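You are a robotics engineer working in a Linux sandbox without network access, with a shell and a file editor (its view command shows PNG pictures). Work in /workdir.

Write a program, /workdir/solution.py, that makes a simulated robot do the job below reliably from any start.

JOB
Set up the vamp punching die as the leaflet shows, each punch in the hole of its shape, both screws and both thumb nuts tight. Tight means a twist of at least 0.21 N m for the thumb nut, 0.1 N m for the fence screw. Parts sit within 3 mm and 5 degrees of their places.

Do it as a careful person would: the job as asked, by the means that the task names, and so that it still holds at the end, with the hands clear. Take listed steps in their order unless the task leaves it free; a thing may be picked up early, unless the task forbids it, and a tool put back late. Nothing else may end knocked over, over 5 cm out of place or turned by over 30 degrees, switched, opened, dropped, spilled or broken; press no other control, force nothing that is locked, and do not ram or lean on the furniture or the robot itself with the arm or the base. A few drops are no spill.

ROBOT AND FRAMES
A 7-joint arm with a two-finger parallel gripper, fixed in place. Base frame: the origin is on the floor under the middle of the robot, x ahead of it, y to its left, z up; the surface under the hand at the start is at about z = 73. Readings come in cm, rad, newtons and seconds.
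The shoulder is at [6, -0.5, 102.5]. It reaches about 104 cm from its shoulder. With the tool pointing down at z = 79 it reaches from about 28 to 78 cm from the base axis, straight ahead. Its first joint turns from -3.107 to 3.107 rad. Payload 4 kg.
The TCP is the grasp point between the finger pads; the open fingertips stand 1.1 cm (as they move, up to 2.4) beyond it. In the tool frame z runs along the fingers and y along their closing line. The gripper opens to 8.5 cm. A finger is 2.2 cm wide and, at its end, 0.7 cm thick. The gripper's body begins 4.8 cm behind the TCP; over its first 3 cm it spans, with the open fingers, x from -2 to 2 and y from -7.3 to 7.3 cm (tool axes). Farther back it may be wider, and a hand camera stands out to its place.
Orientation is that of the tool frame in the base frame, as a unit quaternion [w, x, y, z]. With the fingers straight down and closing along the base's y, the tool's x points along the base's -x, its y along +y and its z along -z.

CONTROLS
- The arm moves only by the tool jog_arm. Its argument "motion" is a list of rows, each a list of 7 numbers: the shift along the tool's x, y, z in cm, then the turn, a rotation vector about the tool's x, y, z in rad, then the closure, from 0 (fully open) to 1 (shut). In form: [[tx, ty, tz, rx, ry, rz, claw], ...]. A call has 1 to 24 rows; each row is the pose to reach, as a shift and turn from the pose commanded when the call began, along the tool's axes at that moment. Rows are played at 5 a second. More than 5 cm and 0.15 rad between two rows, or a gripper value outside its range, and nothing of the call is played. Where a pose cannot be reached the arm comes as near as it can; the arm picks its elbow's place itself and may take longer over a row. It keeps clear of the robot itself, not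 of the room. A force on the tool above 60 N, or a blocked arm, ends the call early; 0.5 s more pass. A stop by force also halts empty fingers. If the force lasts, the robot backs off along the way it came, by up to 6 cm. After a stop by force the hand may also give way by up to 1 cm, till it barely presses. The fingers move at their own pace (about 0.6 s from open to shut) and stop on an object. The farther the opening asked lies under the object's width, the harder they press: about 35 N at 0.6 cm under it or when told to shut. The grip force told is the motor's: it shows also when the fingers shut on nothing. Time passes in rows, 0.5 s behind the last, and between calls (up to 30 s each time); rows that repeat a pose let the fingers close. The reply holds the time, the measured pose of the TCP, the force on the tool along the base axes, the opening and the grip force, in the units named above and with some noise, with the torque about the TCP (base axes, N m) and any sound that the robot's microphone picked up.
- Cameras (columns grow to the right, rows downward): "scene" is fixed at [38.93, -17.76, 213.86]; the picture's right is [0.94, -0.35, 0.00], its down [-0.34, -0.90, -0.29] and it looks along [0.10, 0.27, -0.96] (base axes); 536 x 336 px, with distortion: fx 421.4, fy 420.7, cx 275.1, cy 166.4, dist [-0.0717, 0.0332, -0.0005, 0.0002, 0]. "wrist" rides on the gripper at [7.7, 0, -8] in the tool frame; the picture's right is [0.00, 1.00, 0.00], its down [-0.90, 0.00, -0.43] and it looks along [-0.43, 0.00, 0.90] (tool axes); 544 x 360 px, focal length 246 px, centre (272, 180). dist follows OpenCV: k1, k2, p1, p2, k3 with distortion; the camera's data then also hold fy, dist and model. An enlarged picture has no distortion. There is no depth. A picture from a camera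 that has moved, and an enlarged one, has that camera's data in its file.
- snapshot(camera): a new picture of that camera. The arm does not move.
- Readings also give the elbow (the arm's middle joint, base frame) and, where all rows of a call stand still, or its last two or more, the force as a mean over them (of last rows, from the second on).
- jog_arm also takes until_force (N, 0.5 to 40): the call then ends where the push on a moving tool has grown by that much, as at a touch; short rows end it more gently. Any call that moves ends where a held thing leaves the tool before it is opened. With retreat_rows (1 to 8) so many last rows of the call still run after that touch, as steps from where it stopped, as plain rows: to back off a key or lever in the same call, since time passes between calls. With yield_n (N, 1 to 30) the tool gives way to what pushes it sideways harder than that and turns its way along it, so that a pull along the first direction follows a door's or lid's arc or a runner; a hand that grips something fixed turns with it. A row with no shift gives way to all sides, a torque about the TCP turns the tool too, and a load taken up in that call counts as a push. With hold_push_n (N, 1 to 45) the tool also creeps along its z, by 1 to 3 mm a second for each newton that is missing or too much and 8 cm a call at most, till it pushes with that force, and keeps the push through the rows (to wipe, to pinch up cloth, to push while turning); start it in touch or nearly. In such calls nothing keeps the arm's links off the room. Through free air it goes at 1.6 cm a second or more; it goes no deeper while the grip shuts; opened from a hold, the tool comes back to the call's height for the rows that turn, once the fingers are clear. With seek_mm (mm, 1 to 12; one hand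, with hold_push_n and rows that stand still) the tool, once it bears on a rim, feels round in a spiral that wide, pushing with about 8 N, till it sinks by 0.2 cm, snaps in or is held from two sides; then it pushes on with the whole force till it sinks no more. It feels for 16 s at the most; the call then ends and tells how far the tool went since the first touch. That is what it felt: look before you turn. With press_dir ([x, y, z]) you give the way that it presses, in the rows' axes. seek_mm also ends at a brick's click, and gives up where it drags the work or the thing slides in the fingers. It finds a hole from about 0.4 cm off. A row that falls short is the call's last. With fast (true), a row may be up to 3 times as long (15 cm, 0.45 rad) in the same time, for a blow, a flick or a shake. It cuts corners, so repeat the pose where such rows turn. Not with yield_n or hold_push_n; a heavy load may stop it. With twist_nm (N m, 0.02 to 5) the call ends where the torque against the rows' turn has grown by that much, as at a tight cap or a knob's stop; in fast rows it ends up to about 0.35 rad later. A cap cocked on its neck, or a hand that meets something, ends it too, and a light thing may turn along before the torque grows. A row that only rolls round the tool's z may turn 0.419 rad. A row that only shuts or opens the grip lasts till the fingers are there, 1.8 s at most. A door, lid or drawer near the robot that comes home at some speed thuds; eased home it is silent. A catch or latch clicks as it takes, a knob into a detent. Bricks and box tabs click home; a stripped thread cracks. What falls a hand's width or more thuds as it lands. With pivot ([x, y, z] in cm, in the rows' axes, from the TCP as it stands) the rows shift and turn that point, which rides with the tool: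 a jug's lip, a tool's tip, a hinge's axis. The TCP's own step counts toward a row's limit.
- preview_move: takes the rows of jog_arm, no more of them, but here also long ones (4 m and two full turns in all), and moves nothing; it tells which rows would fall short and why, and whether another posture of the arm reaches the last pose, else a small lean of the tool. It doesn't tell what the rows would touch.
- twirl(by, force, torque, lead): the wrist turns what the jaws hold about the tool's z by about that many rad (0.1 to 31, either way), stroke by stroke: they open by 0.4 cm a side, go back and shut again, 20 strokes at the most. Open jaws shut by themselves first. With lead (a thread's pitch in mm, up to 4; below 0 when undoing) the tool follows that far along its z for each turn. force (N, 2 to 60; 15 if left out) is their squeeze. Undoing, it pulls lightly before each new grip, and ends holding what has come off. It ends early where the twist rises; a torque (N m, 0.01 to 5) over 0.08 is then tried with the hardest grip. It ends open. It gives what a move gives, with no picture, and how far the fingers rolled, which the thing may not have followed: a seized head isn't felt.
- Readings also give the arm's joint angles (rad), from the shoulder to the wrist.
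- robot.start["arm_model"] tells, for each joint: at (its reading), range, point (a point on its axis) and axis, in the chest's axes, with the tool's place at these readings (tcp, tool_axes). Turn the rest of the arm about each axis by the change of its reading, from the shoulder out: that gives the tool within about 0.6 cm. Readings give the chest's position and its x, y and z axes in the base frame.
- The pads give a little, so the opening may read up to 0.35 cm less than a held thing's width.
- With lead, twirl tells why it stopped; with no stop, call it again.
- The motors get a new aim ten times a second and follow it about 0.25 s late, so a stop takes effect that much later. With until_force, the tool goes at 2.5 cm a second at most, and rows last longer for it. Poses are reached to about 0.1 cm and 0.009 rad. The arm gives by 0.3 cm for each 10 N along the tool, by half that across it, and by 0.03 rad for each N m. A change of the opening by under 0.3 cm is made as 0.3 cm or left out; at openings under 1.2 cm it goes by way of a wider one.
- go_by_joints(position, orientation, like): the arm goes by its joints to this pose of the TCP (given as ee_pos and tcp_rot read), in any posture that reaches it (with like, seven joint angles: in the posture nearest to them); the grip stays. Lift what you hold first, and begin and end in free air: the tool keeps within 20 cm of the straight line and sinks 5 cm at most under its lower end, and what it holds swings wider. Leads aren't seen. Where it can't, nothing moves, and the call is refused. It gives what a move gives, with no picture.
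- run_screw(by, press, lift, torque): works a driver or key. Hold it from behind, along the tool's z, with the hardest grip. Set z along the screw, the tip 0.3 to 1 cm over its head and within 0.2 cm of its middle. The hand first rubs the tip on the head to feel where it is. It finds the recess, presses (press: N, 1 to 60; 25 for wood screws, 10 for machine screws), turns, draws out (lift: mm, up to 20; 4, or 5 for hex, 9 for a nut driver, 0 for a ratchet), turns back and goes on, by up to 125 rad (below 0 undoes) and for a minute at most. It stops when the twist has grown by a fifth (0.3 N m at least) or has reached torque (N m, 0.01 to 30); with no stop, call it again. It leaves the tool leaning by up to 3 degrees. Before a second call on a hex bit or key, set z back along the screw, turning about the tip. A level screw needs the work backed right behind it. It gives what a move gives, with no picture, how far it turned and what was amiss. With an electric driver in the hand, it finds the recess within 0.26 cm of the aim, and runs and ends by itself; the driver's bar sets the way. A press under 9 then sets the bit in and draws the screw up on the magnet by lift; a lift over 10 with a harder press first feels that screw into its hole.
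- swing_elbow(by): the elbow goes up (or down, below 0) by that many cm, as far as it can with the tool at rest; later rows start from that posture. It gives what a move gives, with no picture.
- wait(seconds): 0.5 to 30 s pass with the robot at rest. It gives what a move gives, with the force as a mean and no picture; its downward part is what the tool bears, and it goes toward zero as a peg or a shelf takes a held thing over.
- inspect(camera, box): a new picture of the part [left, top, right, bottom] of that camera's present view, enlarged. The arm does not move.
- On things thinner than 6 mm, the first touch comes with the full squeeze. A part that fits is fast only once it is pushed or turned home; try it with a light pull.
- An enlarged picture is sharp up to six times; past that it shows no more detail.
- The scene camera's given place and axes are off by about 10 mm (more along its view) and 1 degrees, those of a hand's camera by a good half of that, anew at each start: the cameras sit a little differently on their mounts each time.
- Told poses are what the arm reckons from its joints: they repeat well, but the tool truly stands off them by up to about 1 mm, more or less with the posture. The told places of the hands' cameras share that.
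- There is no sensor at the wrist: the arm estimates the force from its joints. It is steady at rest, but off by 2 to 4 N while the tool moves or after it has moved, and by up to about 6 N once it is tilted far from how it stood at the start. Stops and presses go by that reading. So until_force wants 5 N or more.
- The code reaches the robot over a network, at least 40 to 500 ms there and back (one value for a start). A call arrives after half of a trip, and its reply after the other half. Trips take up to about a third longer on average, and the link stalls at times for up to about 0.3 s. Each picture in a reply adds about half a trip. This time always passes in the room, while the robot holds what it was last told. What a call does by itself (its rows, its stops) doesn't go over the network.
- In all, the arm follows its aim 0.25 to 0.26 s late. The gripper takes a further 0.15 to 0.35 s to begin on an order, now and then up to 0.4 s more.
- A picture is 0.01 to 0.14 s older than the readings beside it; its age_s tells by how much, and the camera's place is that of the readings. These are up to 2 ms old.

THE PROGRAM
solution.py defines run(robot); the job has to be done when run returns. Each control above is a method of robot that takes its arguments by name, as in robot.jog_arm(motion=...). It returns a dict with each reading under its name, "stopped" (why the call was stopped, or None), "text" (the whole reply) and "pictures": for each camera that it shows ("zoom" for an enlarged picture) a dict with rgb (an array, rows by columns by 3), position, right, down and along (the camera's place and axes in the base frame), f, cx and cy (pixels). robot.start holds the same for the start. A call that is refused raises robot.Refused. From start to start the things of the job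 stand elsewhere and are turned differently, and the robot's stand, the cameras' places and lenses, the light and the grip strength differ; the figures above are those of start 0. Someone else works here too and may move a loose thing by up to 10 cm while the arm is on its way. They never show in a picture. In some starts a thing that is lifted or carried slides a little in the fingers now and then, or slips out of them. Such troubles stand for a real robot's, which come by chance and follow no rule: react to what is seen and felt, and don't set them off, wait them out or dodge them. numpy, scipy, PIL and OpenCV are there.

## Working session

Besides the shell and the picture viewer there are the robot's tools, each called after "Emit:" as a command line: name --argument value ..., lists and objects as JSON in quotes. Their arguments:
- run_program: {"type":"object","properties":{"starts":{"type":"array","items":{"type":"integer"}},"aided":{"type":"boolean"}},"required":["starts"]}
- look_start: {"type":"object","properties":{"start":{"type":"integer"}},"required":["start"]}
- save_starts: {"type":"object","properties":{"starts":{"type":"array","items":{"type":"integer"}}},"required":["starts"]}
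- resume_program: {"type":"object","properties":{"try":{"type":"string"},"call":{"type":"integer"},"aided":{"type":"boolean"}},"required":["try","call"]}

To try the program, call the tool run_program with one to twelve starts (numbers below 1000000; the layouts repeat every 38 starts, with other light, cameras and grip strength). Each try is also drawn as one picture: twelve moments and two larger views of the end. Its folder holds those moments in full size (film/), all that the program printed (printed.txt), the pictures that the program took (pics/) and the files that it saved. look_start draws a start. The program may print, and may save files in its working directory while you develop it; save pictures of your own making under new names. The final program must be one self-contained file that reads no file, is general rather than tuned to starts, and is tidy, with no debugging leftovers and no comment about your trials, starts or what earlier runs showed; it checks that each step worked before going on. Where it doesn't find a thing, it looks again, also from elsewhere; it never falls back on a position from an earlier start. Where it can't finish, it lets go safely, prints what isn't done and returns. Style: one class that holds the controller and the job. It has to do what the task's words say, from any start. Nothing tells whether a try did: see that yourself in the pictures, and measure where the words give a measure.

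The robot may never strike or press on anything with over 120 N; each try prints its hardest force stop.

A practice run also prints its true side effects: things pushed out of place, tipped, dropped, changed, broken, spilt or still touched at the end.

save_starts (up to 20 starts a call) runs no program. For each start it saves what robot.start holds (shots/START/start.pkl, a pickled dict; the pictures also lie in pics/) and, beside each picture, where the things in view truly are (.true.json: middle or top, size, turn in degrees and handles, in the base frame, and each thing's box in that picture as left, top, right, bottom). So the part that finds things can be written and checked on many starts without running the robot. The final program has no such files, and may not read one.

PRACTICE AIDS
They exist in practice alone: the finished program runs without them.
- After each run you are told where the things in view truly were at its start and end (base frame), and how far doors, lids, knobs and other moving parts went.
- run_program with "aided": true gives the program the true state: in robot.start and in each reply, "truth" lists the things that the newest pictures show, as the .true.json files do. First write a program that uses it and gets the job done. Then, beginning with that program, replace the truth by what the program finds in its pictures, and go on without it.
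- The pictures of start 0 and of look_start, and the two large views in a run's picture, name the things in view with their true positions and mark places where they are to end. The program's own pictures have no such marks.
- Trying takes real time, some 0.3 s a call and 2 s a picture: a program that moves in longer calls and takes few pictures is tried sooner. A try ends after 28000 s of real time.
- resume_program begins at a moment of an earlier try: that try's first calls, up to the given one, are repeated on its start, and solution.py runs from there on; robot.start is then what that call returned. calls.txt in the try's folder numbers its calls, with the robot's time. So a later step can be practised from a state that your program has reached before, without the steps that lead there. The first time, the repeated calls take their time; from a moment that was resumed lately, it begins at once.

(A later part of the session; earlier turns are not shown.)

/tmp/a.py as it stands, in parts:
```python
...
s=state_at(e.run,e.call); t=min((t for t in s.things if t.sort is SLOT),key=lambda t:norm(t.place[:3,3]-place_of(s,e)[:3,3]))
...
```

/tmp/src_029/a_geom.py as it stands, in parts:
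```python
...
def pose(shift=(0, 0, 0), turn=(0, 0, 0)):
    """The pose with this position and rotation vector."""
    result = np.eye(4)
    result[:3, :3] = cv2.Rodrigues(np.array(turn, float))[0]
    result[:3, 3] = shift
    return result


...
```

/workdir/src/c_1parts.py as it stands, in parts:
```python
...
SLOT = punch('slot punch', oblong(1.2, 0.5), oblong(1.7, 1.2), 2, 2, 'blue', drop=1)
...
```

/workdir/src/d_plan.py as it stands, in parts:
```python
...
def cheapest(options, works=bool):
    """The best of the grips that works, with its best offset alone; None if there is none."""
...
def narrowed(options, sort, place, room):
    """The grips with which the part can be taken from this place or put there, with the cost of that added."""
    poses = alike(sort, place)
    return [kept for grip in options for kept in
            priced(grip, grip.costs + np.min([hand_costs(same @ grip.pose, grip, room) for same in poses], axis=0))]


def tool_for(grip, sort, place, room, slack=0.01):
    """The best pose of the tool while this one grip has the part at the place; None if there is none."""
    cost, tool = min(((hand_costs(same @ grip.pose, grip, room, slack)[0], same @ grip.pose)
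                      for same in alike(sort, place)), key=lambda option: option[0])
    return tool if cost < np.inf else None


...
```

```bash
cd /workdir && sed -n 1,370p src/e_class.py
```

```text
# ---------------------------------------------------------------- the job

class Setback(Exception):
    """A move did not work out."""


class DieSetter:
    """Finds the die and its parts with the hand's camera and puts them together.

    A thing is a record of its sort and its place, whether it is trusted to be there and whether it is seated.
    """

    def __init__(self, robot):
        self.robot = robot
        self.troubles = Setback, robot.Refused, ValueError, cv2.error
        self.read(robot.start)
        self.goal = self.here
        self.claw = 1 - min(self.opening / FULL_OPENING, 1)
        self.lens = robot.start['pictures']['wrist']
        self.told_mount = inv(self.here) @ self.told_eye(self.lens)
        self.correction, self.balance = np.eye(4), np.ones(3, np.float32)
        self.board = self.base = self.backdrop = self.room = self.held = None
        self.steps = [Record(sort=sort, seat=seat, thing=None, tries=0, heights=[], firm=False, tight=False)
                      for sort, seat in LEAFLET_STEPS]
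        self.things = []
        self.surveys = 0
        self.outdated = True

    # ------------------------------------------------------------ moving

    def read(self, reply):
        self.here = pose(reply['ee_pos'], Rotation.from_quat(np.roll(reply['tcp_rot'], -1)).as_rotvec())
        self.joints = np.array(reply['joint angles'])
        self.opening = reply['grip_width']
        return reply

    def set_opening(self, opening):
        self.claw = float(np.clip(1 - opening / FULL_OPENING, 0, 1))
        self.read(self.robot.jog_arm(motion=[[0] * 6 + [self.claw]]))

    def play(self, poses, **guards):
        """Takes the tool through the poses. Returns why it stopped early, or None."""
        stopped = None
        while poses and not stopped:
            back, rows = inv(self.goal), []
            for place in poses[:24]:
                step = back @ place
                if rows and norm(turn_of(step)) > 1.5:
                    break
                rows.append([*step[:3, 3], *turn_of(step), self.claw])
            reply = self.read(self.robot.jog_arm(motion=rows, **guards))
            stopped = reply['stopped'] or ('a pose is out of reach' if 'out of reach' in reply['text'] else None)
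            self.goal, poses = self.here if stopped else poses[len(rows) - 1], poses[len(rows):]
        if self.held and (self.opening < self.held.least or 'left the tool' in (stopped or '')):
            lost = self.held.thing
            self.forget(lost)
            self.release()
            raise Setback(f'the {lost.sort.name} has slipped out')
        return stopped

    def move(self, poses):
        """Goes through free air and comes to rest."""
        stopped = self.play(poses + poses[-1:] * 2)
        if stopped:
            raise Setback(stopped)
        self.goal = between(self.goal, self.here, 0.5)

    def lack(self, tool):
        """How much higher than this pose the hand and what it holds have to be for free travel."""
        if self.room is None:
            return 0
        points = np.concatenate(hand_points(1, 6))
        if self.held:
            points = np.r_[points, carry(self.held.pose, self.held.thing.sort.body.points)]
        return sunk(self.room.near, carry(tool, points)) + 1.2

    def route(self, target):
        """Poses along a way that clears everything: up, over and down to the target. None if there is none."""
        start, step = self.goal, 2.5 if self.held else 4.5
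        ends = raised(start, self.lack(start)), target
        for _ in range(20):
            way = swing(*ends, self.joints, step)
            lacking = max(map(self.lack, way))
            if lacking < 0.3:
                up = line(start, ends[0], step) + [ends[0]] if ends[0] is not start else []
                down = [ends[1]] + line(ends[1], target, step) if ends[1] is not target else []
                return up + way + down
            level = min(end[2, 3] for end in ends) + lacking + 0.5
            ends = [raised(end, level - end[2, 3]) for end in ends]
        return None

    def travel(self, target):
        """Goes to the target, or as low over it as is safe."""
        if abs(self.joints[2]) > 0.6:
            self.read(self.robot.swing_elbow(by=30))
        target = raised(target, self.lack(target))
        way = self.route(target)
        if way is None or self.lack(target) > 1:
            raise Setback('the way is not free')
        self.move(way)

    def take_posture(self, target):
        """Goes to a pose in free air with the elbow straight up."""
        with suppress(self.robot.Refused):
            self.read(self.robot.go_by_joints(
                position=target[:3, 3].tolist(), like=joints_for(target).tolist(),
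                orientation=np.roll(Rotation.from_matrix(target[:3, :3]).as_quat(), 1).tolist()))
            self.goal = self.here
        self.travel(target)

    @staticmethod
    def backed_off(tool, distance):
        """The pose moved as nearly upward as the fingers can slide along what is between them."""
        return nudged(tool, unit(Z - tool[2, 1] * tool[:3, 1]) * distance)

    def lower(self, tool, slowly, force):
        """Brings the tool down to this pose, the last cm slowly, or till it meets the force. Returns the way left."""
        above, near = self.backed_off(tool, max(slowly, 2.5)), self.backed_off(tool, slowly)
        way = line(self.goal, above, 2) + line(above, near, 1) if self.goal[2, 3] > above[2, 3] + 0.3 else []
        self.play(way + line((way or [self.goal])[-1], tool, 0.24) + [tool] * 2, until_force=force)
        return self.here[2, 3] - tool[2, 3]

    def press(self, poses, force, **guards):
        """Takes the tool through the poses while it pushes straight down."""
        self.play(poses, hold_push_n=force, press_dir=(-self.goal[2, :3]).tolist(), **guards)
        self.goal = self.here

    def withdraw(self):
        self.move(line(self.goal, self.backed_off(self.goal, 2.5), 0.9))

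    # ------------------------------------------------------------ looking

    @staticmethod
    def told_eye(picture):
        return np.r_[np.c_[picture['right'], picture['down'], picture['along'], picture['position']], [[0, 0, 0, 1]]]

    @property
    def mount(self):
        return self.told_mount @ self.correction

    def photo(self, points, margin):
        """A picture of the hand's camera that is enlarged to these points and a margin (cm) round them."""
        lens = self.lens
        size = np.array(lens['rgb'].shape[1::-1])
        seen = carry(inv(self.here @ self.mount), points)
        pixels = project(Record(f=lens['f'], centre=(lens['cx'], lens['cy'])), seen)
        span = np.ptp(pixels, axis=0) + 2 * margin * lens['f'] / seen[:, 2].mean()
        half = size / 2 * np.clip((span / size).max(), 1 / 6, 0.99)
        middle = np.clip((pixels.min(0) + pixels.max(0)) / 2, half, size - half)
        reply = self.robot.inspect(camera='wrist', box=np.r_[middle - half, middle + half].tolist())
        picture = reply['pictures']['zoom']
        told = self.told_eye(picture)
        return Record(rgb=picture['rgb'], f=picture['f'], centre=np.array([picture['cx'], picture['cy']]) - 0.5,
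                      scale=picture['f'] / seen[:, 2].mean(), told=told, eye=told @ self.correction,
                      opening=self.opening, balance=self.balance, blockers=[(fingers(self.opening), inv(self.mount))])

    def viewpoint(self, point, yaw, distance, lean=(0, 0, 0)):
        """A pose from which the camera sees the point above the fingers, looking down but for the lean."""
        sight = carry(self.mount, unit(np.array([0, -0.24, 1])) * distance)
        options = []
        for extra in deg(np.arange(-40, 51, 5)):
            tool = pose(point, outward(point, -90) * extra) @ pose(turn=lean) @ hand(yaw, deg(12)) @ pose(-sight)
            options.append((-abs(extra) - 2 * strain(tool) - 0.1 * max(0, self.lack(tool)), tool))
        return best_of(options)[1]

    def look_round(self, middle, distance, turn, subjects):
        """Two pictures of each subject (its points): from left and right of the middle, or as turned (degrees)."""
        axis, views = outward(middle, turn), []
        for lean in sorted((-22, 22), key=lambda lean: lean * np.cross(axis, self.here[:3, 3] - middle)[2]):
            self.travel(self.viewpoint(middle, bearing(middle), distance, axis * deg(lean)))
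            views.append([self.photo(points, 1.6) for points in subjects])
        return list(zip(*views))

    def look_at_die(self, turn, height=3, *subjects):
        """Two pictures of the whole die and two of each subject on it."""
        place = self.base.place
        return self.look_round(carry(place, Z * height), 25, turn, [carry(place, BASE.body.points), *subjects])

    def calibrate_on_fingers(self):
        """Finds where the camera really sits on the hand, and its colour cast, from how it sees the grey fingers."""
        views = []
        for opening in (7, 1.2):
            self.set_opening(opening)
            view = self.photo(carry(self.here @ PAD_FRAME, pads(self.opening).points), 1.1)
            views.append(changed(view, eye=np.eye(4), blockers=[]))
            grey = view.rgb[open_pixels(view) == 0].mean(0) + 1
            self.balance = np.float32(grey.max() / grey)
        for reach, step in ((2.6, 0.16), (0.7, 0.06)):
            shifts, place = grid_of(step, 0.6 * reach, 0.6 * reach, reach), inv(self.mount) @ PAD_FRAME
            score = sum(slide([view], pads(view.opening), [place], [shifts], 0.6 * step) for view in views)
            place = nudged(place, shifts[score.argmax()])
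            figures, (support, _) = align(
                [(view, pads(view.opening), lambda figures: pose(figures[:3], figures[3:]) @ place) for view in views],
                [0.3] * 3 + [0.01] * 3, (0.2, 0.2, 0.15, 0.1, 0.1, 0.05, 0.05))
            self.correction = inv(self.told_mount) @ PAD_FRAME @ inv(pose(figures[:3], figures[3:]) @ place)
        return support.min()

    def calibrate_on_die(self, views, place):
        """Turns the camera about the finger pads till its views of the base agree. Returns their support and its place.

        Each view may be off by a little, as the arm is not quite where it reckons.
        """
        pivot = pose(inv(self.mount)[:3, 3])

        def corrected(figures):
            return self.correction @ pivot @ pose(turn=figures[:3]) @ inv(pivot)

        def moved(figures):
            return nudged(place, figures[3:6], Z * figures[6])

        def seen_from(i):
            return lambda figures: (pose((*figures[7 + 2 * i:9 + 2 * i], 0))
                                    @ inv(views[i].told @ corrected(figures)) @ moved(figures))

        figures, (support, _) = align([(view, BASE.body, seen_from(i)) for i, view in enumerate(views)],
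                                      [0.005] * 3 + [1, 1, 1, 0.05] + [0.03] * 2 * len(views),
                                      (0.2, 0.2, 0.15, 0.1, 0.1, 0.05, 0.05))
        self.correction = corrected(figures)
        return support.min(), moved(figures)

    def seek_die(self, heading):
        """Looks for the die's base in this direction and calibrates the camera on it. Returns its place."""
        middle = carry(pose(SHOULDER * (1, 1, 0), Z * heading), [53, 0, 73.5])
        self.take_posture(self.viewpoint(middle, heading, 46))
        on_fingers = self.calibrate_on_fingers()
        area = pose(middle, Z * heading) @ pose((-24, -42, 0.4))
        views = [self.photo(carry(area, [(4, side, 0), (44, side + 44, 0)]), 0) for side in (0, 40)]
        place, views = best_of(find_base(views, area, (48, 84)))[1], []
        for yaw, lean in deg([(-80, 0), (0, -18), (80, 0), (20, 28)]):
            self.travel(self.viewpoint(carry(place, Z * 3), yaw_of(place[:, 1]) + yaw, 28, place[:3, 0] * lean))
            views.append(self.photo(carry(place, BASE.body.points), 1.5))
            place = best_pose(views, BASE.body, [place], grid_of(0.2, 1.4, 1.4, 1.4), 0.15)
            place = refine(views, BASE.body, place, (1, 1, 1, 0, 0, 0.05), (0.4, 0.3, 0.2))[1]
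        on_die, place = self.calibrate_on_die(views, place)
        self.note('calib', on_fingers, on_die, self.correction[:3, 3], turn_of(self.correction), place[:3, 3], turn_of(place))
        if min(on_fingers, on_die) < 0.3:
            raise Setback('the die is not there')
        return place

    def set_board(self, place):
        """Takes the die's base to be at this place, in the middle of the board."""
        self.board, self.backdrop = place, (BACKDROP, place)
        self.base = Record(sort=BASE, place=place, seated=True, trusted=True, support=0.6)
        self.things = [self.base]
        self.chart()

    def feel_level(self):
        """Touches the base with the shut fingers, which tells its height better than the pictures do."""
        point = carry(self.board, Z * (BASE.grip[1] + tip_reach(0)))
        self.claw = 1
        self.travel(raised(pose(point) @ hand(bearing(point)), 3))
        error = self.lower(pose(point - 0.5 * Z) @ hand(bearing(point)), 1, 7) - 0.5
        self.withdraw()
        self.note('level', self.board[2, 3], error)
        if abs(error) < 0.35:
            self.set_board(nudged(self.board, Z * error))

    def find_die(self):
        """Finds the die's base, and with it the board."""
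        for heading in bearing(self.here[:3, 3]) + deg([0, -30, 30, -15, 15, -55]):
            with suppress(*self.troubles):
                self.set_board(self.seek_die(heading))
                self.feel_level()
                return
        raise Setback('the die is not to be found')

    def find_leaflet(self):
        """Finds the leaflet's stand. Till then the hand keeps away from all that is behind the board's rail."""
        board = self.board
        places = [board @ pose((0, 21, -0.9), Z * turn) @ pose(turn=X * deg(60)) for turn in deg(np.arange(-24, 25, 2))]
        shifts = grid_of(0.7, 21, 7, 0) @ board[:3, :3].T
        for lean in deg([38, 25]):
            self.travel(self.viewpoint(carry(board, (0, 25, 8)), yaw_of(board[:, 1]), 46, board[:3, 0] * lean))
            views = [self.photo(carry(places[12], LEAFLET.points), 12)]
            support, place = refine(views, LEAFLET, best_pose(views, LEAFLET, places, shifts, 0.5),
                                    (1, 1, 0.3, 0.03, 0.03, 0.05), (1.5, 1, 0.7, 0.5))
            self.note('leaflet', support, self.where(place))
            if support > 0.5:
                self.backdrop = STAND, place
                self.chart()
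                return

    def bodies(self, but=None):
        known = [(thing.sort.bulk, thing.place) for thing in self.things if thing.trusted and thing is not but]
        return known + [(LETTERING, self.base.place)]

    def chart(self, but=None):
        """Maps the heights of all that is known."""
        bodies = [(thing.sort.bulk, thing.place) for thing in self.things if thing is not but]
        self.room = surroundings(relief(self.board[:3, 3], [(BOARD, self.board), self.backdrop] + bodies))

    def footing(self, but=None):
        """The map of what a loose part may rest on; the fence does not rest on the screws that stand in it."""
        bodies = [pair for pair in self.bodies(but) if not (but and but.sort is FENCE and pair[0] is SCREW.bulk)]
        return widened(relief(self.board[:3, 3], [(BOARD, self.board)] + bodies), -0.1)

    def backing(self, views, place):
        """How well the views bear out the die at this place, with all that is seated on it."""
        motion = place @ inv(self.base.place)
        parts = [(thing.sort.body, motion @ thing.place) for thing in self.things if thing.seated]
        return np.mean([refine(amid(views, parts[:i] + parts[i + 1:]), *part, (0.1, 0.1, 0.1, 0, 0, 0), (0.15,))[0]
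                        for i, part in enumerate(parts)])

    def relocate(self, carrier, place):
        """Takes a flat thing to be at this place, with all that stands on it."""
        back, half = inv(carrier.place), carrier.sort.outline.max(0)
        for thing in self.things:
            if (abs(back @ thing.place)[:2, 3] < half).all():
                thing.place = place @ back @ thing.place

    def follow_die(self, views):
        """Corrects the place of the base, which is loose on the board, and of all that is on it."""
        base = self.base
        place = track(amid(views, self.bodies(base)), BASE, base.place)[1]
        support = self.backing(views, place)
        if support < 0.7 * base.support:
            fits = find_base(views, base.place @ pose((-25, -20, 0)), (50, 40))
            places = [nudged(afar, Z * (base.place - afar)[2, 3]) for _, afar in fits]
            rival, afar = best_of((self.backing(views, afar), afar) for afar in places)
            if rival > max(1.3 * support, BASE.sure):
                self.relocate(base, afar)
                support, place = rival, track(amid(views, self.bodies(base)), BASE, afar)[1]
        self.note('die', round(support, 2), self.where(place, True))
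        if support < BASE.sure:
            self.outdated = True
            raise Setback('the die is not where it was')
        base.support = support
        self.relocate(base, place)
        fence = self.steps[0]
        if self.is_seated(fence) and not any(step.firm for step in self.steps):
            support, place = track(amid(views, self.bodies(fence.thing)), FENCE, fence.thing.place)
            self.relocate(fence.thing, place)
            fence.thing.seated = support > FENCE.sure and self.sits(fence.thing, fence, 0.4)
            self.note('fence', round(support, 2), self.where(fence.thing.place), fence.thing.seated)

    def survey(self):
        """Looks over the whole board from three sides, each time from other places, and finds what is on it."""
        columns = (-28, 0, 28) if self.surveys % 3 < 2 else (-42, -14, 14, 42)
        way = (-1) ** self.surveys
        self.surveys += 1
        views = []
        for column, (forward, sideways), row in product(columns, ((14, -19), (-15, 0), (14, 19)), (7, -15.5)):
            tile = self.board @ pose((column, row, 1))
            lean = tile[:3, :3] @ deg([way * forward + 0.6 * (row + 5), sideways - 0.4 * column, 0])
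            self.travel(self.viewpoint(tile[:3, 3], yaw_of(tile[:, 1]), 37, lean))
            views.append(self.photo(carry(tile, np.c_[diamond(1) * (24, 17.5), np.zeros(4)]), 0.4))
        if self.surveys > 1:
            views += [view for turn in (45, 135) for view in self.look_at_die(turn)[0]]
            self.follow_die(views)
        self.find_things(views)

    def sockets(self, sort):
        """The holes and seats in which a part of this sort may stand without being known to."""
        holes = [thing.place @ hole for thing in self.things for other, hole in thing.sort.sockets if other is sort]
        return holes + [self.base.place @ step.seat for step in self.steps
                        if step.sort is sort and step.tries and not self.is_seated(step)]

    def find_things(self, views):
        """Finds anew all that is not yet seated."""
        self.things = [thing for thing in self.things if thing.seated]
        area, extent = self.board @ pose((-54, -27, 0)), (108, 46)
        edges_at = lru_cache(lambda height: plan_edges(views, area @ pose(Z * height), extent, 0.3))
        for sort in FLAT_SORTS + SMALL_SORTS:
            count = sort.count - sum(thing.sort is sort for thing in self.things)
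            if not count:
                continue
            seen = amid(views, self.bodies() + [self.backdrop] + [(FLOOR, self.board)] * (sort is SCREW))
            if sort.colour:
```

```bash
cd /workdir && sed -n 371,740p src/e_class.py; cat src/z_run.py
```

```text
                fits = find_small(seen, sort, count, area, extent, self.footing())
            else:
                fits = find_flat(seen, edges_at, sort, self.footing())
            fits = distinct(sort, fits + [find_seated(seen, sort, socket) for socket in self.sockets(sort)])
            self.note('found', sort.name, np.array([support for support, _ in fits]))
            spare = 2 * (sum(support > sort.sure for support, _ in fits) < count)
            for support, place in fits[:count + spare]:
                gaps = [norm(carry(thing.place, thing.sort.body.middle) - carry(place, sort.body.middle))
                        for thing in self.things]
                if support > 0.75 * sort.sure and min(gaps) > 0.9:
                    trusted = count > 0 and support > sort.sure
                    self.things.append(Record(sort=sort, place=place, seated=False, trusted=trusted))
                    count -= 1
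        self.outdated = False
        self.chart()

    def examine(self, thing):
        """Looks closely at a thing from two sides, or from four, and corrects its place. Forgets it if it is gone."""
        sort, views = thing.sort, []
        self.chart()
        for turn in (0, 90):
            middle, points = carry(thing.place, sort.body.middle), carry(thing.place, sort.body.points)
            on_die = carry(inv(self.base.place), middle)
            if (abs(on_die[:2]) < (11, 6)).all():
                wide, close = self.look_at_die(turn, on_die[2], points)
                self.follow_die(wide)
                close = [steadied(view, whole, self.base.place)
                         for view, whole in zip(close, amid(wide, self.bodies(self.base)))]
            else:
                close, = self.look_round(middle, 20 if sort.colour else 25, turn, [points])
            views += close
            seen, ground = amid(views, self.bodies(thing)), self.footing(thing)
            support, place = locate(seen, sort, thing.place, ground)
            self.note('examine', sort.name, round(support, 2), self.where(place), 'was', self.where(thing.place))
            if support > sort.sure + 0.03 * (not turn):
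                thing.place, thing.trusted = settled(seen, sort, place, ground), True
                return
            if support < 0.4 * sort.sure:
                break
        self.forget(thing)
        raise Setback(f'the {sort.name} is not where it was')

    def forget(self, thing):
        """Gives up a place at which a thing is not; if it surely was there, all loose things have to be found anew."""
        self.things = [other for other in self.things if other is not thing]
        self.outdated |= thing.trusted
        thing.seated = False

    # ------------------------------------------------------------ handling

    def grasp(self, thing, grip):
        """Takes hold of a thing, after a last look from right above."""
        sort = thing.sort
        tool = tool_for(grip, sort, thing.place, self.room)
        self.claw = 1 - max(grip.opening, 4) / FULL_OPENING
        self.travel(raised(tool, 4.5))
        views = amid([self.photo(carry(thing.place, sort.body.points), 1.2)], self.bodies(thing))
        support, place = refine(views, sort.body, thing.place, (0.1, 0.1, 0, 0, 0, 0.03), (0.15, 0.1, 0.08))
        self.note('last look', round(support, 2), (place - thing.place)[:3, 3], 'tool', self.where(tool), self.joints)
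        if support < 0.6 * sort.sure:
            raise Setback(f'the {sort.name} has moved')
        tool = place @ inv(thing.place) @ tool
        self.set_opening(grip.opening)
        short = self.lower(tool, 0.8, 7)
        if short > 0.35:
            raise Setback(f'the fingers meet something over the {sort.name}')
        if self.goal is not tool:
            self.move([nudged(self.goal, Z * 0.12)])
        missed = (inv(self.here) @ tool)[:3, 3] * (1, 0, 1)
        self.set_opening(0)
        self.note('gripped', round(short, 2), self.opening, round(grip.width, 2), missed)
        if not -0.4 - sort.give < self.opening - grip.width < 0.3:
            self.set_opening(grip.opening)
            self.withdraw()
            raise Setback(f'the fingers did not close on the {sort.name}')
        self.held = Record(thing=thing, grip=grip, pose=nudged(inv(grip.pose), missed), origin=thing.place,
                           down=-tool[2, :3], least=max(0.3, self.opening - 0.6))

    def has_slid(self):
        """Looks how the part sits in the fingers now. Returns whether that has changed."""
        held, expected = self.held, self.held.pose
        view = changed(self.photo(carry(self.here @ expected, held.thing.sort.body.points), 1.3), eye=self.mount)
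        pinch = Z * (tip_reach(held.grip.width) - 0.75)
        held.pose = find_in_hand(view, held.thing.sort, expected, pinch, [held.down, -self.here[2, :3]])
        self.note('in hand', (held.pose - expected)[:3, 3], turn_of(held.pose @ inv(expected)), self.opening)
        return held.pose is not expected

    def put(self, place, seating):
        """Brings the held part to the place, feeling for the way in if that is its seat, and lets it go."""
        held, sort = self.held, self.held.thing.sort
        tool = tool_for(held.grip, sort, place, self.room)
        if tool is None:
            raise Setback(f'there is no room to put the {sort.name} down')
        place = tool @ inv(held.grip.pose)
        self.travel(raised(place @ inv(held.pose), 3))
        if self.has_slid():
            if seating and hand_costs(place @ inv(held.pose), held.grip, self.room, 0.2)[0] == np.inf:
                raise Setback(f'the {sort.name} has slid in the fingers')
            self.travel(raised(place @ inv(held.pose), 3))
        tool = place @ inv(held.pose)
        way_in = sunk(self.room.roomy, carry(place, sort.body.points))
        # A screw that falls onto its thread may jolt the fence, so it is held for as long as the fingers have room.
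        deeper = room_below(tool, held.grip, self.room, sort.drop) if seating and sort is SCREW else 0
        short = self.lower(nudged(tool, -Z * deeper), way_in + deeper + 0.6, 12 if seating else 6) - deeper
        self.note('put', round(short, 2), deeper, self.where(tool), self.joints)
        if seating and short > 0.4:
            self.press([self.goal] * 3, 10, seek_mm=5)
            self.note('sought', (self.here - tool)[:3, 3])
            if self.here[2, 3] - tool[2, 3] > 0.4:
                raise Setback(f'the {sort.name} does not go into its seat')
        held.thing.place = nudged(place, -Z * sort.drop * seating)
        self.release()

    def release(self):
        self.set_opening(self.held.grip.opening)
        self.held = None
        self.withdraw()

    def set_aside(self):
        """Puts what the hand holds down on a free spot."""
        held, sort = self.held, self.held.thing.sort
        self.withdraw()
        places = [stop.place for stop in resting_places(sort, held.origin, self.room.wide)] + [held.origin]
        reachable = (place for place in places if tool_for(held.grip, sort, place, self.room) is not None)
        self.put(next(reachable, held.origin), False)

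    def shift(self, thing, seat):
        """Takes a thing to its seat, or else to where it can be gripped better. Returns whether it could."""
        self.chart(but=thing)
        for gap in (0.35, 0.17):
            grip, place = choose_grip(thing.sort, thing.place, seat, self.room, gap)
            if grip:
                self.note('plan', thing.sort.name, grip.costs, grip.width, gap, 'seat' if place is seat else self.where(place))
                self.grasp(thing, grip)
                self.withdraw()
                self.put(place, place is seat)
                return True
        return False

    def slide_fence(self, thing, seat):
        """Slides the fence to its seat if it lies by it, as screws may stand in it. Returns whether it could."""
        start, end = way_home(thing.place, seat)
        if norm((start - end)[:2, 3]) > 1.5 or abs(start - end)[2, 3] > 0.45 or start[2, 2] < np.cos(deg(10)):
            return False
        self.chart(but=thing)
        grip = cheapest(narrowed(grips(FENCE, 0.35), FENCE, thing.place, self.room))
        if not grip:
            return False
        self.grasp(thing, grip)
        first, (start, end) = self.goal, way_home(self.goal @ self.held.pose, seat)
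        end = nudged(start, (end - start)[:3, 3] * (1, 1, 0), Z * turn_of(end @ inv(start)))
        way = [place @ inv(start) @ first for place in line(start, end, 0.15)]
        self.play(way + way[-1:] * 2, until_force=15)
        self.note('slid', self.goal is way[-1], (end - start)[:3, 3] @ self.base.place[:3, :3], turn_of(end @ inv(start)))
        self.relocate(thing, self.goal @ inv(first) @ thing.place)
        self.release()
        return True

    def drag(self, thing):
        """Presses the shut fingers on a part and draws it to where there is room for them. Returns whether it could."""
        tool, shift = choose_drag(thing.sort, thing.place, self.room)
        if tool is None:
            return False
        self.note('drag', self.where(tool), shift @ self.board[:3, :3])
        self.claw = 1
        self.travel(raised(tool, 3))
        self.lower(nudged(tool, -0.4 * Z), 1.2, 5)
        end = nudged(self.goal, shift)
        self.press([self.goal] * 3 + line(self.goal, end, 0.25) + [end], 8)
        self.withdraw()
        thing.place = nudged(thing.place, shift if thing.sort.turns else shift / 2)
        return True

    def clear_neighbour(self, thing):
        """Takes the nearest loose part away from a thing. Returns whether it could."""
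        def distance(other):
            ends = [carry(one.place, one.sort.body.points[::4]) for one in (thing, other)]
            return norm(ends[0][:, None] - ends[1], axis=2).min()

        loose = [other for other in self.things if not other.seated and other.sort.name in PART_NAMES]
        for other in sorted(loose, key=distance):
            if other is not thing and distance(other) < 6:
                self.note('neighbour', other.sort.name)
                self.examine(other)
                if self.shift(other, None):
                    self.examine(other)
                    return True
        return False

    def recover(self):
        """Frees the hand after a setback and looks whether the die has been pushed."""
        if self.held:
            self.set_aside()
        if not self.outdated:
            self.chart()
            self.follow_die(self.look_at_die(0)[0])

    # ------------------------------------------------------------ the leaflet's steps

    @staticmethod
    def is_seated(step):
        return bool(step.thing and step.thing.seated)

    def open_steps(self):
        """The steps that are not done, the next one first. Of a pair of screws or nuts the higher one is turned."""
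        def order(step):
            return PART_NAMES.index(step.sort.name), -step.thing.place[2, 3] if self.is_seated(step) else -np.inf

        return sorted((step for step in self.steps if not self.is_seated(step) or step.sort.thread and not step.tight),
                      key=order)

    def seat(self, step):
        """Where the step's part has to go: on the base, or for a screw into the fence's hole."""
        seat = self.base.place @ step.seat
        if step.sort is SCREW:
            holes = carry(self.steps[0].thing.place, [X * 4.5, X * -4.5]) - seat[:3, 3]
            seat = nudged(seat, min(holes, key=norm) * (1, 1, 0))
        return seat

    @staticmethod
    def leeway(step):
        """By how many times its play a part may seem to be off: more when it is seen so again and again."""
        return min(1 + 0.1 * step.tries, 1.8)

    def sits(self, thing, step, extra=0.0):
        """Whether the thing is in the step's seat, or screwed down from there."""
        seat, leeway = self.seat(step), self.leeway(step) + extra
        if step.sort.thread:
            seat = nudged(seat, Z * min(0, thing.place[2, 3] - seat[2, 3]))
        gap, angle = likeness(step.sort, thing.place, seat)
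        return gap < leeway * step.sort.play[0] and angle < leeway * deg(step.sort.play[1])

    def candidate(self, step):
        """The loose thing to go on with; the board is surveyed if none is known."""
        def loose():
            return [thing for thing in self.things if thing.sort is step.sort and not thing.seated]

        if self.outdated or not loose():
            self.survey()
        if not loose():
            step.tries += 2
            raise Setback(f'no {step.sort.name} is to be found')
        return min(loose(), key=lambda thing: (not thing.trusted, norm((thing.place - self.seat(step))[:3, 3])))

    def install(self, step):
        """Brings a part one move nearer to the step's seat, or sees that it is there."""
        sort, thing = step.sort, self.candidate(step)
        self.examine(thing)
        seat = self.seat(step)
        if self.sits(thing, step):
            step.thing, thing.seated = thing, True
            self.note('SEATED', sort.name, self.where(thing.place))
            if not (sort is FENCE or sort.thread):
                thing.place = seat
        elif not (sort is FENCE and self.slide_fence(thing, seat) or self.shift(thing, nudged(seat, Z * sort.drop))
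                  or self.drag(thing) or self.clear_neighbour(thing)):
            raise Setback(f'the {sort.name} cannot be gripped')

    def tighten(self, step):
        """Turns a screw or nut on for a while, or sees that it is tight: down, and firm against the torque."""
        thing, thread = step.thing, step.sort.thread
        self.examine(thing)
        thing.seated = self.sits(thing, step)
        home = self.base.place @ step.seat @ pose(-Z * thread.length)
        left = (thing.place - home)[2, 3]
        step.firm = step.tight = step.firm and thing.seated and left < 0.22 * self.leeway(step)
        step.heights = (step.heights[-2:] + [left]) * bool(thing.seated)
        if thing.seated and not step.tight and self.is_seated(self.steps[0]):
            opening = self.straddle(thing, home)
            if len(step.heights) == 3 and step.heights[0] - left < 0.12:
                step.heights = []
                self.start_thread(thing, home)
            else:
                step.firm = self.turn_down(thing, home) > thread.tight * (1.35 if step.tries < 10 else 1.1)
            self.set_opening(opening)
            self.withdraw()

    def straddle(self, thing, home):
        """Brings the fingers down round the head of a screw or nut, on the thread's axis. Returns their opening."""
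        sort, width = thing.sort, np.ptp(thing.sort.outline[:, 0])
        self.chart(but=thing)
        left, yaw = (thing.place - home)[2, 3], bearing(home[:3, 3])
        aside = (carry(thing.place, Z * sort.grip[0]) - home[:3, 3]) * (1, 1, 0)
        if norm(aside) > 0.1:
            # The fingers close along the way the head is off, which sets it straight.
            yaw += wrap(2 * (yaw_of(aside) - yaw) + np.pi) / 2
        # The fingertips reach past the head's lower edge, or as far as what is under it lets them.
        height = sort.grip[0] + np.clip(left - 0.3, -0.1, 0.3) + tip_reach(width)
        tool, opening = pose(carry(home, Z * height)) @ hand(yaw), width + 0.8 + 2 * norm(aside)
        self.claw = 1 - opening / FULL_OPENING
        self.travel(raised(tool, 3))
        short = self.lower(tool, 0.8, 7)
        if short > 0.35:
            raise Setback(f'the fingers meet something over the {sort.name}')
        self.move([nudged(tool, Z * (max(short, 0) + 0.03))])
        return opening

    def start_thread(self, thing, home):
        """Pulls lightly at a screw or nut that does not go on; if it comes off, sets it on its thread anew."""
        first = self.here
        above = nudged(self.goal, Z * (thing.sort.thread.length + 0.4 - (thing.place - home)[2, 3]))
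        self.set_opening(0)
        if not self.play(line(self.goal, above, 0.1) + [above] * 2, until_force=8):
            self.lower(nudged(above, -0.5 * Z), 0.5, 6)
        self.note('pulled', (self.here - first)[2, 3], self.opening)
        thing.place = nudged(thing.place, Z * (self.here - first)[2, 3])

    def turn_down(self, thing, home):
        """Twirls a screw or nut toward its home with the fingers. Returns the torque that it took."""
        thread, width = thing.sort.thread, np.ptp(thing.sort.outline[:, 0])
        headroom = -sunk(self.room.ground, carry(self.here, hand_points(width, width + 0.8)[0]))
        lead = thread.lead * np.clip(headroom / 0.3, 0.1, 1)
        reply = self.read(self.robot.twirl(by=20, force=15, lead=float(lead), torque=thread.torque))
        self.goal, stopped = self.here, reply['stopped'] or ''
        self.note('twirl', reply['stopped'], reply['fingers rolled'], 'left', round((thing.place - home)[2, 3], 2), 'lead', round(lead, 2))
        advance = 0.1 * thread.lead * reply['fingers rolled'] / (2 * np.pi)
        thing.place = nudged(home, Z * max(0, (thing.place - home)[2, 3] - advance))
        if 'torque asked' in stopped:
            return thread.torque
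        return max(map(float, re.findall(r'at about (\d*\.?\d+) N m', stopped)), default=0)

    def assemble(self):
        """Does the leaflet's steps in their order, trying again after each setback."""
        trouble = None
        while self.open_steps():
            step = self.open_steps()[0]
            step.tries += 1
            if step.tries > (28 if step.sort.thread else 20):
                raise Setback(trouble or f'the {step.sort.name} does not get into its place')
            try:
                if trouble:
                    self.recover()
                step, trouble = self.open_steps()[0], None
                (self.tighten if self.is_seated(step) else self.install)(step)
            except self.troubles as setback:
                trouble = str(setback)
                self.note('SETBACK', trouble, '' if isinstance(setback, Setback) else __import__('traceback').format_exc())

    def let_go(self):
        """Puts down what the hand may still hold and takes the hand up, clear of everything."""
        with suppress(*self.troubles):
            if self.held:
                self.set_aside()
        with suppress(*self.troubles):
            if self.held:
                self.lower(nudged(self.goal, Z * (self.board[2, 3] + 2 - self.goal[2, 3])), 3, 6)
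                self.release()
            self.travel(raised(self.goal, 6))

    def work(self):
        try:
            self.find_die()
            with suppress(*self.troubles):
                self.find_leaflet()
            self.assemble()
            print('The die is set up; both screws and both thumb nuts are tight.')
        except self.troubles as setback:
            print(f'Stopped, as {setback}. Not done:', ', '.join(
                f'tightening a {step.sort.name}' if self.is_seated(step) else f'fitting a {step.sort.name}'
                for step in self.open_steps()))
        self.let_go()


def run(robot):
    DieSetter(robot).work()
```

```bash
cd /workdir && cat src/c_1parts.py; cat /tmp/a.py
```

```text
# ---------------------------------------------------------------- the die's parts

def kind(name, *prisms, count=1, turns=0, flips=False, colour=None, lying=90, sure=0.38, drop=0.0, give=0.0,
         play=None, thread=None):
    """A sort of thing, best held by its first prism. It looks the same after 1/turns of a turn (0: any turn).

    Small parts have a colour and lie at an angle (degrees) when they fall over. From a support of sure on, a match
    in the pictures is trusted. A part is let go by drop over its seat, and a grip squashes it by give. It counts as
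    seated within its play (cm, degrees). A thread has a lead (mm), a length to go and the torque to reach.
    """
    body = shape(*prisms, spacing=0.14 if colour else 0.3, colour=colour, painted=len(prisms) if thread else 1)
    outline, bottom, top = prisms[0][:3]
    balance = np.average([corners.mean(0) for corners in body.corners], axis=0,
                         weights=[cv2.contourArea(np.float32(prism[0])) * (prism[2] - prism[1]) for prism in prisms])
    return Record(name=name, body=body, bulk=body, count=count, turns=turns, flips=flips, colour=colour, drop=drop,
                  give=give, thread=thread, sure=sure, lying=deg(lying), prisms=prisms, outline=outline,
                  grip=(bottom, top), balance=balance, play=play or (0.3, 4.5 if colour else 1.5),
                  spot=body.middle if colour == 'grey' else Z * (bottom + top) / 2, sockets=[])


def both(outline, x, y=0):
    return [outline + (-x, y), outline + (x, y)]


def punch(name, shank, head, count, turns, colour, drop=0.6):
    return kind(name, (head, 2.3, 3.7), (shank, 0.25, 2.3), (shank * 0.6, 0, 0.25),
                count=count, turns=turns, colour=colour, drop=drop)


POST_HOLES = both(disc(1.1), 8.4)
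BASE = kind('base', (oblong(20.4, 10, rounding=0.58), 0, 1.6, *both(disc(0.58), 4.5, -3.7)),
            *[(post, 1.6, 6.6) for post in both(disc(1), 8.4, 1.5)],
            *[(thread, 6.6, 8.55) for thread in both(disc(0.8), 8.4, 1.5)],
            *[(dowel, 1.6, 2.3) for dowel in both(disc(0.5), 5.9, 1.5)], turns=1, sure=0.11)
FENCE = kind('fence', (oblong(12.4, 1.8, rounding=0.2), 0, 1, *both(disc(0.68), 4.5)), turns=2, play=(0.1, 0.8))
PAD = kind('pad', (oblong(13.8, 4.6, rounding=0.4), 0, 1, *both(disc(0.7), 5.9)), turns=2)
GUIDE = kind('guide plate', (oblong(19.8, 5.6, rounding=0.5), 0, 1, *POST_HOLES, *both(disc(0.9), 4.6, 1.3),
                             *both(diamond(0.8), 1.5, 1.3), *both(oblong(1.3, 0.6), 3.1, -1.3), disc(1.2, 0, -1.3)),
             turns=1)
STRIKE = kind('strike plate', (oblong(19.8, 4.4, rounding=0.5), 0, 0.8, *POST_HOLES), (disc(2.6), 0.8, 2.4), turns=2)
SCREW = kind('screw', (disc(1.1), 1.77, 2.1), (disc(0.56), 0.1, 1.77), (disc(0.35), 0, 0.1),
             (disc(0.85), 2.1, 2.22, disc(0.58)), count=2, colour='grey', lying=82, drop=0.5, play=(0.5, 21),
             thread=Record(lead=1, length=0.57, tight=0.1, torque=0.17))
SPRING = kind('spring', (disc(2.4), 0, 2.4, disc(1.1)), count=2, flips=True, colour='red', drop=0.1, give=0.5)
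BUSH = kind('bush', (disc(1.9), 0, 1.4, disc(1.1)), count=2, flips=True, colour='bronze', drop=0.1)
NUT = kind('thumb nut', (disc(3), 0.5, 1.6, disc(0.8)), (disc(1.8), 0, 0.5), count=2, colour='black', drop=-0.1,
           play=(0.3, 8), thread=Record(lead=1.25, length=0.72, tight=0.21, torque=0.32))
BOSS = shape(NUT.prisms[1], spacing=0.14)
LARGE = punch('large punch', disc(1.1), disc(1.7), 1, 0, 'red')
SLOT = punch('slot punch', oblong(1.2, 0.5), oblong(1.7, 1.2), 2, 2, 'blue', drop=1)
DIAMOND = punch('diamond punch', oblong(0.7, 0.7), oblong(1.2, 1.2), 2, 4, 'green')
ROUND = punch('round punch', disc(0.8), disc(1.4), 2, 0, 'gold')
RACK = kind('rack', (oblong(18.4, 8.4, rounding=0.4), 0, 1.2, disc(0.9, -4.8, 2.5), diamond(0.8, 0, 2.5),
                     oblong(1.3, 0.6, 4.8, 2.5), oblong(1.3, 0.6, -7.2, -2.5), disc(1.2, -2.4, -2.5),
                     disc(0.9, 2.4, -2.5), diamond(0.8, 7.2, -2.5)), turns=1)
BLOCK = kind('screw block', (oblong(8, 2.65, rounding=0.3), 0, 1.2, *both(disc(0.6), 2.2)), turns=2)
DRIVER = kind('screwdriver', (oblong(10.4, 3.1, -4.45, rounding=1.1), 1.1, 1.5), (oblong(10, 0.6, 5.75), 1.1, 1.5),
              turns=1, sure=0.25)
DRIVER.bulk = shape((oblong(11.2, 3.7, -4.45), 0, 3.4), (oblong(10.5, 1, 5.75), 0, 2), spacing=99)
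LETTERING = shape((oblong(6.4, 1, 0, -1.8), 1.55, 1.6), spacing=99, colour='grey')
BOARD = shape((oblong(88.8, 38.8, 0, -4), -0.9, 0), (oblong(88.8, 1.5, 0, 14.65), 0, 1.2), spacing=1)
FLOOR = shape((oblong(130, 9, 0, -29.7), -1, -0.9), spacing=99)
LEAFLET = shape((oblong(41.8, 30.4, 0, 15.2), -0.1, 0), spacing=1)
STAND = shape((oblong(43, 32, 0, 15.2), -3, 0.5), spacing=99)
BACKDROP = shape(*[(oblong(90, 20, 0, 28 + 2.3 * step), 0, 4 + 4 * step) for step in range(7)], spacing=99)
FLAT_SORTS = GUIDE, RACK, STRIKE, PAD, FENCE, BLOCK, DRIVER
SMALL_SORTS = SPRING, LARGE, SLOT, DIAMOND, ROUND, BUSH, NUT, SCREW


def pair(sort, x, y, z, angle=0):
    return [(sort, pose((side * x, y, z), Z * angle)) for side in (-1, 1)]


LEAFLET_STEPS = [
    (FENCE, pose((0, -3.7, 1.6))), *pair(SCREW, 4.5, -3.7, 1.43), (PAD, pose((0, 1.5, 1.6))),
    *pair(SPRING, 8.4, 1.5, 1.6), (GUIDE, pose((0, 1.5, 4))), *pair(DIAMOND, 1.5, 2.8, 2.7, np.pi / 4),
    *pair(SLOT, 3.1, 0.2, 2.7), (LARGE, pose((0, 0.2, 2.7))), *pair(ROUND, 4.6, 2.8, 2.7),
    *pair(BUSH, 8.4, 1.5, 5), (STRIKE, pose((0, 1.5, 6.4))), *pair(NUT, 8.4, 1.5, 7.92)]
FENCE.sockets, BLOCK.sockets = pair(SCREW, 4.5, 0, -0.17), pair(SCREW, 2.2, 0, 0.57)
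RACK.sockets = [(sort, pose((x, y, 0), Z * np.pi / 4 * (sort is DIAMOND))) for sort, x, y in (
    (ROUND, -4.8, 2.5), (DIAMOND, 0, 2.5), (SLOT, 4.8, 2.5),
    (SLOT, -7.2, -2.5), (LARGE, -2.4, -2.5), (ROUND, 2.4, -2.5), (DIAMOND, 7.2, -2.5))]
PART_NAMES = [sort.name for sort, _ in LEAFLET_STEPS]
__name__='x'
exec(open('/workdir/dev/t_exam.py').read())
e=[e for e in exams('029_start15') if e.call==793][0]
s=state_at(e.run,e.call); t=min((t for t in s.things if t.sort is SLOT),key=lambda t:norm(t.place[:3,3]-place_of(s,e)[:3,3]))
W=amid([loadv(e.run,n) for n in e.ns],s.bodies(t)); g=s.footing(t); sup,T=locate(W,SLOT,t.place,g); T=settled(W,SLOT,T,g); print(sup,wh(s,T),(inv(s.frame)@T)[2,:3])
step=s.open_steps()[0]; seat=nudged(s.seat(step),Z*SLOT.drop); s.chart(but=t); print(wh(s,seat))
grip,place=choose_grip(SLOT,T,seat,s.room,.35); print(wh(s,place),(inv(s.frame)@place)[2,:3])
opts=grips(SLOT,.35); onward=narrowed(opts,SLOT,seat,s.room); print(len(opts),len(onward))
for P_ in (T,place):
    L=narrowed(onward,SLOT,P_,s.room); print([(g.width,round(np.degrees(np.arccos(-g.pose[2,2]))),len(g.costs),round(g.costs.min(),2)) for g in L])
    g=cheapest(L)
    if g: print(wh(s,tool_for(g,SLOT,P_,s.room)),wh(s,tool_for(g,SLOT,seat,s.room)))
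print([(st.way[0],wh(s,st.place)[:14],round(st.cost,2)) for st in leading_on(resting_places(SLOT,T,s.room.wide),SLOT,onward,s.room)[:8]])
```

```bash
cd /workdir && export OPENBLAS_NUM_THREADS=1 && cat >> /tmp/a.py <<'E'
picks=narrowed(opts,SLOT,T,s.room)
L=narrowed(picks,SLOT,seat,s.room); print('direct',[(g.width,round(np.degrees(np.arccos(-g.pose[2,2]))),len(g.costs),round(g.costs.min(),2)) for g in L])
for g in L:
    c=cheapest([g]); print([tool_for(c,SLOT,end,s.room) is not None for end in (T,seat)])
E
time python3 /tmp/a.py; cat src/d_arm.py
```

```text
0.5470727670315932 [23.36 -7.01 0.63 t90 h39.7] [-0.007  1.    -0.006]
[-3.10 0.20 3.70 t0 h-0.0]
[23.38 -6.99 0.60 t90 h39.2] [0. 1. 0.]
412 83
[(np.float64(1.7), 45, 3, np.float64(3.14)), (np.float64(1.7), 45, 14, np.float64(2.29))]
[25.97 -10.13 2.66 t135 h-50.7] [-3.10 -1.86 7.75 t135 h90.0]
[(np.float64(1.7), 45, 3, np.float64(3.13)), (np.float64(1.7), 45, 14, np.float64(2.28))]
[25.94 -10.13 2.66 t135 h-50.8] [-3.10 -1.86 7.75 t135 h90.0]
[(0, '[23.38 -6.99 0', np.float64(2.3)), (180, '[25.72 -9.86 0', np.float64(2.42)), (0, '[29.48 -7.40 0', np.float64(2.44)), (-25, '[30.22 -7.09 0', np.float64(2.56)), (-155, '[32.15 -9.83 0', np.float64(2.56)), (180, '[31.62 -10.42 ', np.float64(2.56)), (155, '[25.00 -10.22 ', np.float64(2.6)), (-25, '[36.02 -14.55 ', np.float64(2.7))]
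direct [(np.float64(1.7), 45, 3, np.float64(3.18))]
[True, True]


# ---------------------------------------------------------------- the arm and its hand

SHOULDER, UPPER_ARM, FOREARM, WRIST_TO_TCP = np.array([6, 0, 102.5]), 42.08, 31.44, 30.95
FULL_OPENING = 8.5
PAD_FRAME = np.eye(4)[:, [2, 0, 1, 3]]


def hand(yaw, pitch=0):
    """The hand pointing down with its camera toward yaw, then pitched toward the camera's side."""
    return pose(turn=Z * (yaw + np.pi)) @ pose(turn=Y * (np.pi + pitch))


def tool_at(joints):
    """The tool's pose for joint angles that keep the elbow in the arm's upright plane."""
    q1, q2, _, q4, q5, q6, q7 = joints
    return (pose(SHOULDER, Z * q1) @ pose(turn=Y * q2) @ pose(Z * UPPER_ARM, Y * q4) @ pose(Z * FOREARM, -Z * q5)
            @ pose(turn=Y * q6) @ pose(Z * WRIST_TO_TCP, Z * (np.pi - q7)))


def postures(tool):
    """The inverses of tool_at, with the wrist bent either way; beyond the arm's reach, the stretched arm's."""
    x, y, z = tool[:3, 3] - WRIST_TO_TCP * tool[:3, 2] - SHOULDER
    bend = (x * x + y * y + z * z - UPPER_ARM ** 2 - FOREARM ** 2) / (2 * UPPER_ARM * FOREARM)
    q1, q4 = np.arctan2(y, x), np.arccos(min(0.98, max(-0.8, bend)))
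    q2 = np.arctan2(np.hypot(x, y), z) - np.arctan2(FOREARM * np.sin(q4), UPPER_ARM + FOREARM * np.cos(q4))
    wrist = (pose(turn=Z * q1) @ pose(turn=Y * (q2 + q4))).T @ tool
    return [np.array([q1, q2, 0, q4, -np.arctan2(way * wrist[1, 2], way * wrist[0, 2]),
                      way * np.arccos(min(1, wrist[2, 2])), np.arctan2(way * wrist[2, 1], way * wrist[2, 0])])
            for way in (1, -1)]


def awkwardness(joints):
    _, q2, _, q4, q5, q6, q7 = joints
    roll = max(abs(q7), abs(q7 + q5) * (abs(q6) < 0.4))
    spare = np.array([q2 + 0.35, q4 - 0.25, 2.48 - q4, 2.0 - abs(q5), abs(q6) - 0.2, 1.95 - abs(q6), 2.75 - roll])
    return 100 * (spare.min() < 0) + (0.3 - spare).clip(0).sum() + 0.03 * abs(q7) + 0.3 * (q6 < 0)


def joints_for(tool):
    return min(postures(tool), key=awkwardness)


def strain(tool):
    """How awkward the pose is for the arm: 0 when easy, infinite when out of range."""
    least = min(map(awkwardness, postures(tool)))
    return least if least < 100 else np.inf


def raised(tool, rise):
    """The pose that much higher, or as near to that as the arm gets."""
    if rise <= 0:
        return tool
    joints = joints_for(nudged(tool, Z * rise))
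    joints[5] = np.clip(joints[5], -1.97, 1.97)
    return tool_at(joints)


def bearing(point):
    return yaw_of(point - SHOULDER)


def outward(point, turn=0):
    """The level direction away from the robot at this point, turned to the left by so many degrees."""
    return carry(pose(turn=Z * (bearing(point) + deg(turn))), X)


def tip_reach(opening):
    """How far the fingertips stand beyond the TCP."""
    return np.sqrt(5.9 ** 2 - (opening / 2 - 0.49) ** 2) - 3.4


def pads(opening):
    """The two finger pads with their rubber faces, in PAD_FRAME."""
    middle = tip_reach(opening) - 1.875
    rounded, square = oblong(3.75, 2.2, middle, rounding=0.48), oblong(3.75, 2.2, middle)
    outline = np.r_[rounded[:4], square[1:3], rounded[12:]]
    return shape(*[(outline, *sorted(side * (opening / 2 + np.array(layer))))
                   for side in (-1, 1) for layer in ((0, 0.15), (0.15, 0.66))], spacing=0.13)


def fingers(opening):
    """What the hand hides from its own camera, in the tool's frame."""
    tip = tip_reach(opening)
    return shape(*[(finger, tip - 6, tip + 0.03) for finger in
                   (oblong(2.26, 1.5, 0, side * (opening / 2 + 0.72)) for side in (-1, 1))],
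                 *[(oblong(3, 5, 0, side * (opening / 2 + 2.8)), -9, tip - 3.3) for side in (-1, 1)], spacing=9)


def between(start, end, share):
    return nudged(start, share * (end[:3, 3] - start[:3, 3]), share * turn_of(end @ inv(start)))


def line(start, end, step):
    """Poses along the straight way, at most step apart."""
    count = int(max(norm(end[:3, 3] - start[:3, 3]) / step, norm(turn_of(end @ inv(start))) / 0.13)) + 1
    return [between(start, end, (i + 1) / count) for i in range(count)]


def swing(start, end, joints, step):
    """Poses along the way on which all joints turn evenly, from about the given angles on."""
    first = joints + min((wrap(posture - joints) for posture in postures(start)), key=norm)
    last = joints_for(end)
    count = 4
    while True:
        poses = [tool_at(first + (last - first) * i / count) for i in range(count + 1)]
        longest = max(max(norm(b[:3, 3] - a[:3, 3]) / step, norm(turn_of(b @ inv(a))) / 0.14)
                      for a, b in zip(poses, poses[1:]))
        if longest <= 1:
            return line(start, poses[1], step + 0.1) + poses[2:-1] + line(poses[-2], end, step + 0.1)
        count = int(count * longest) + 1
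real	0m9.465s
user	0m9.261s
sys	0m0.104s
```

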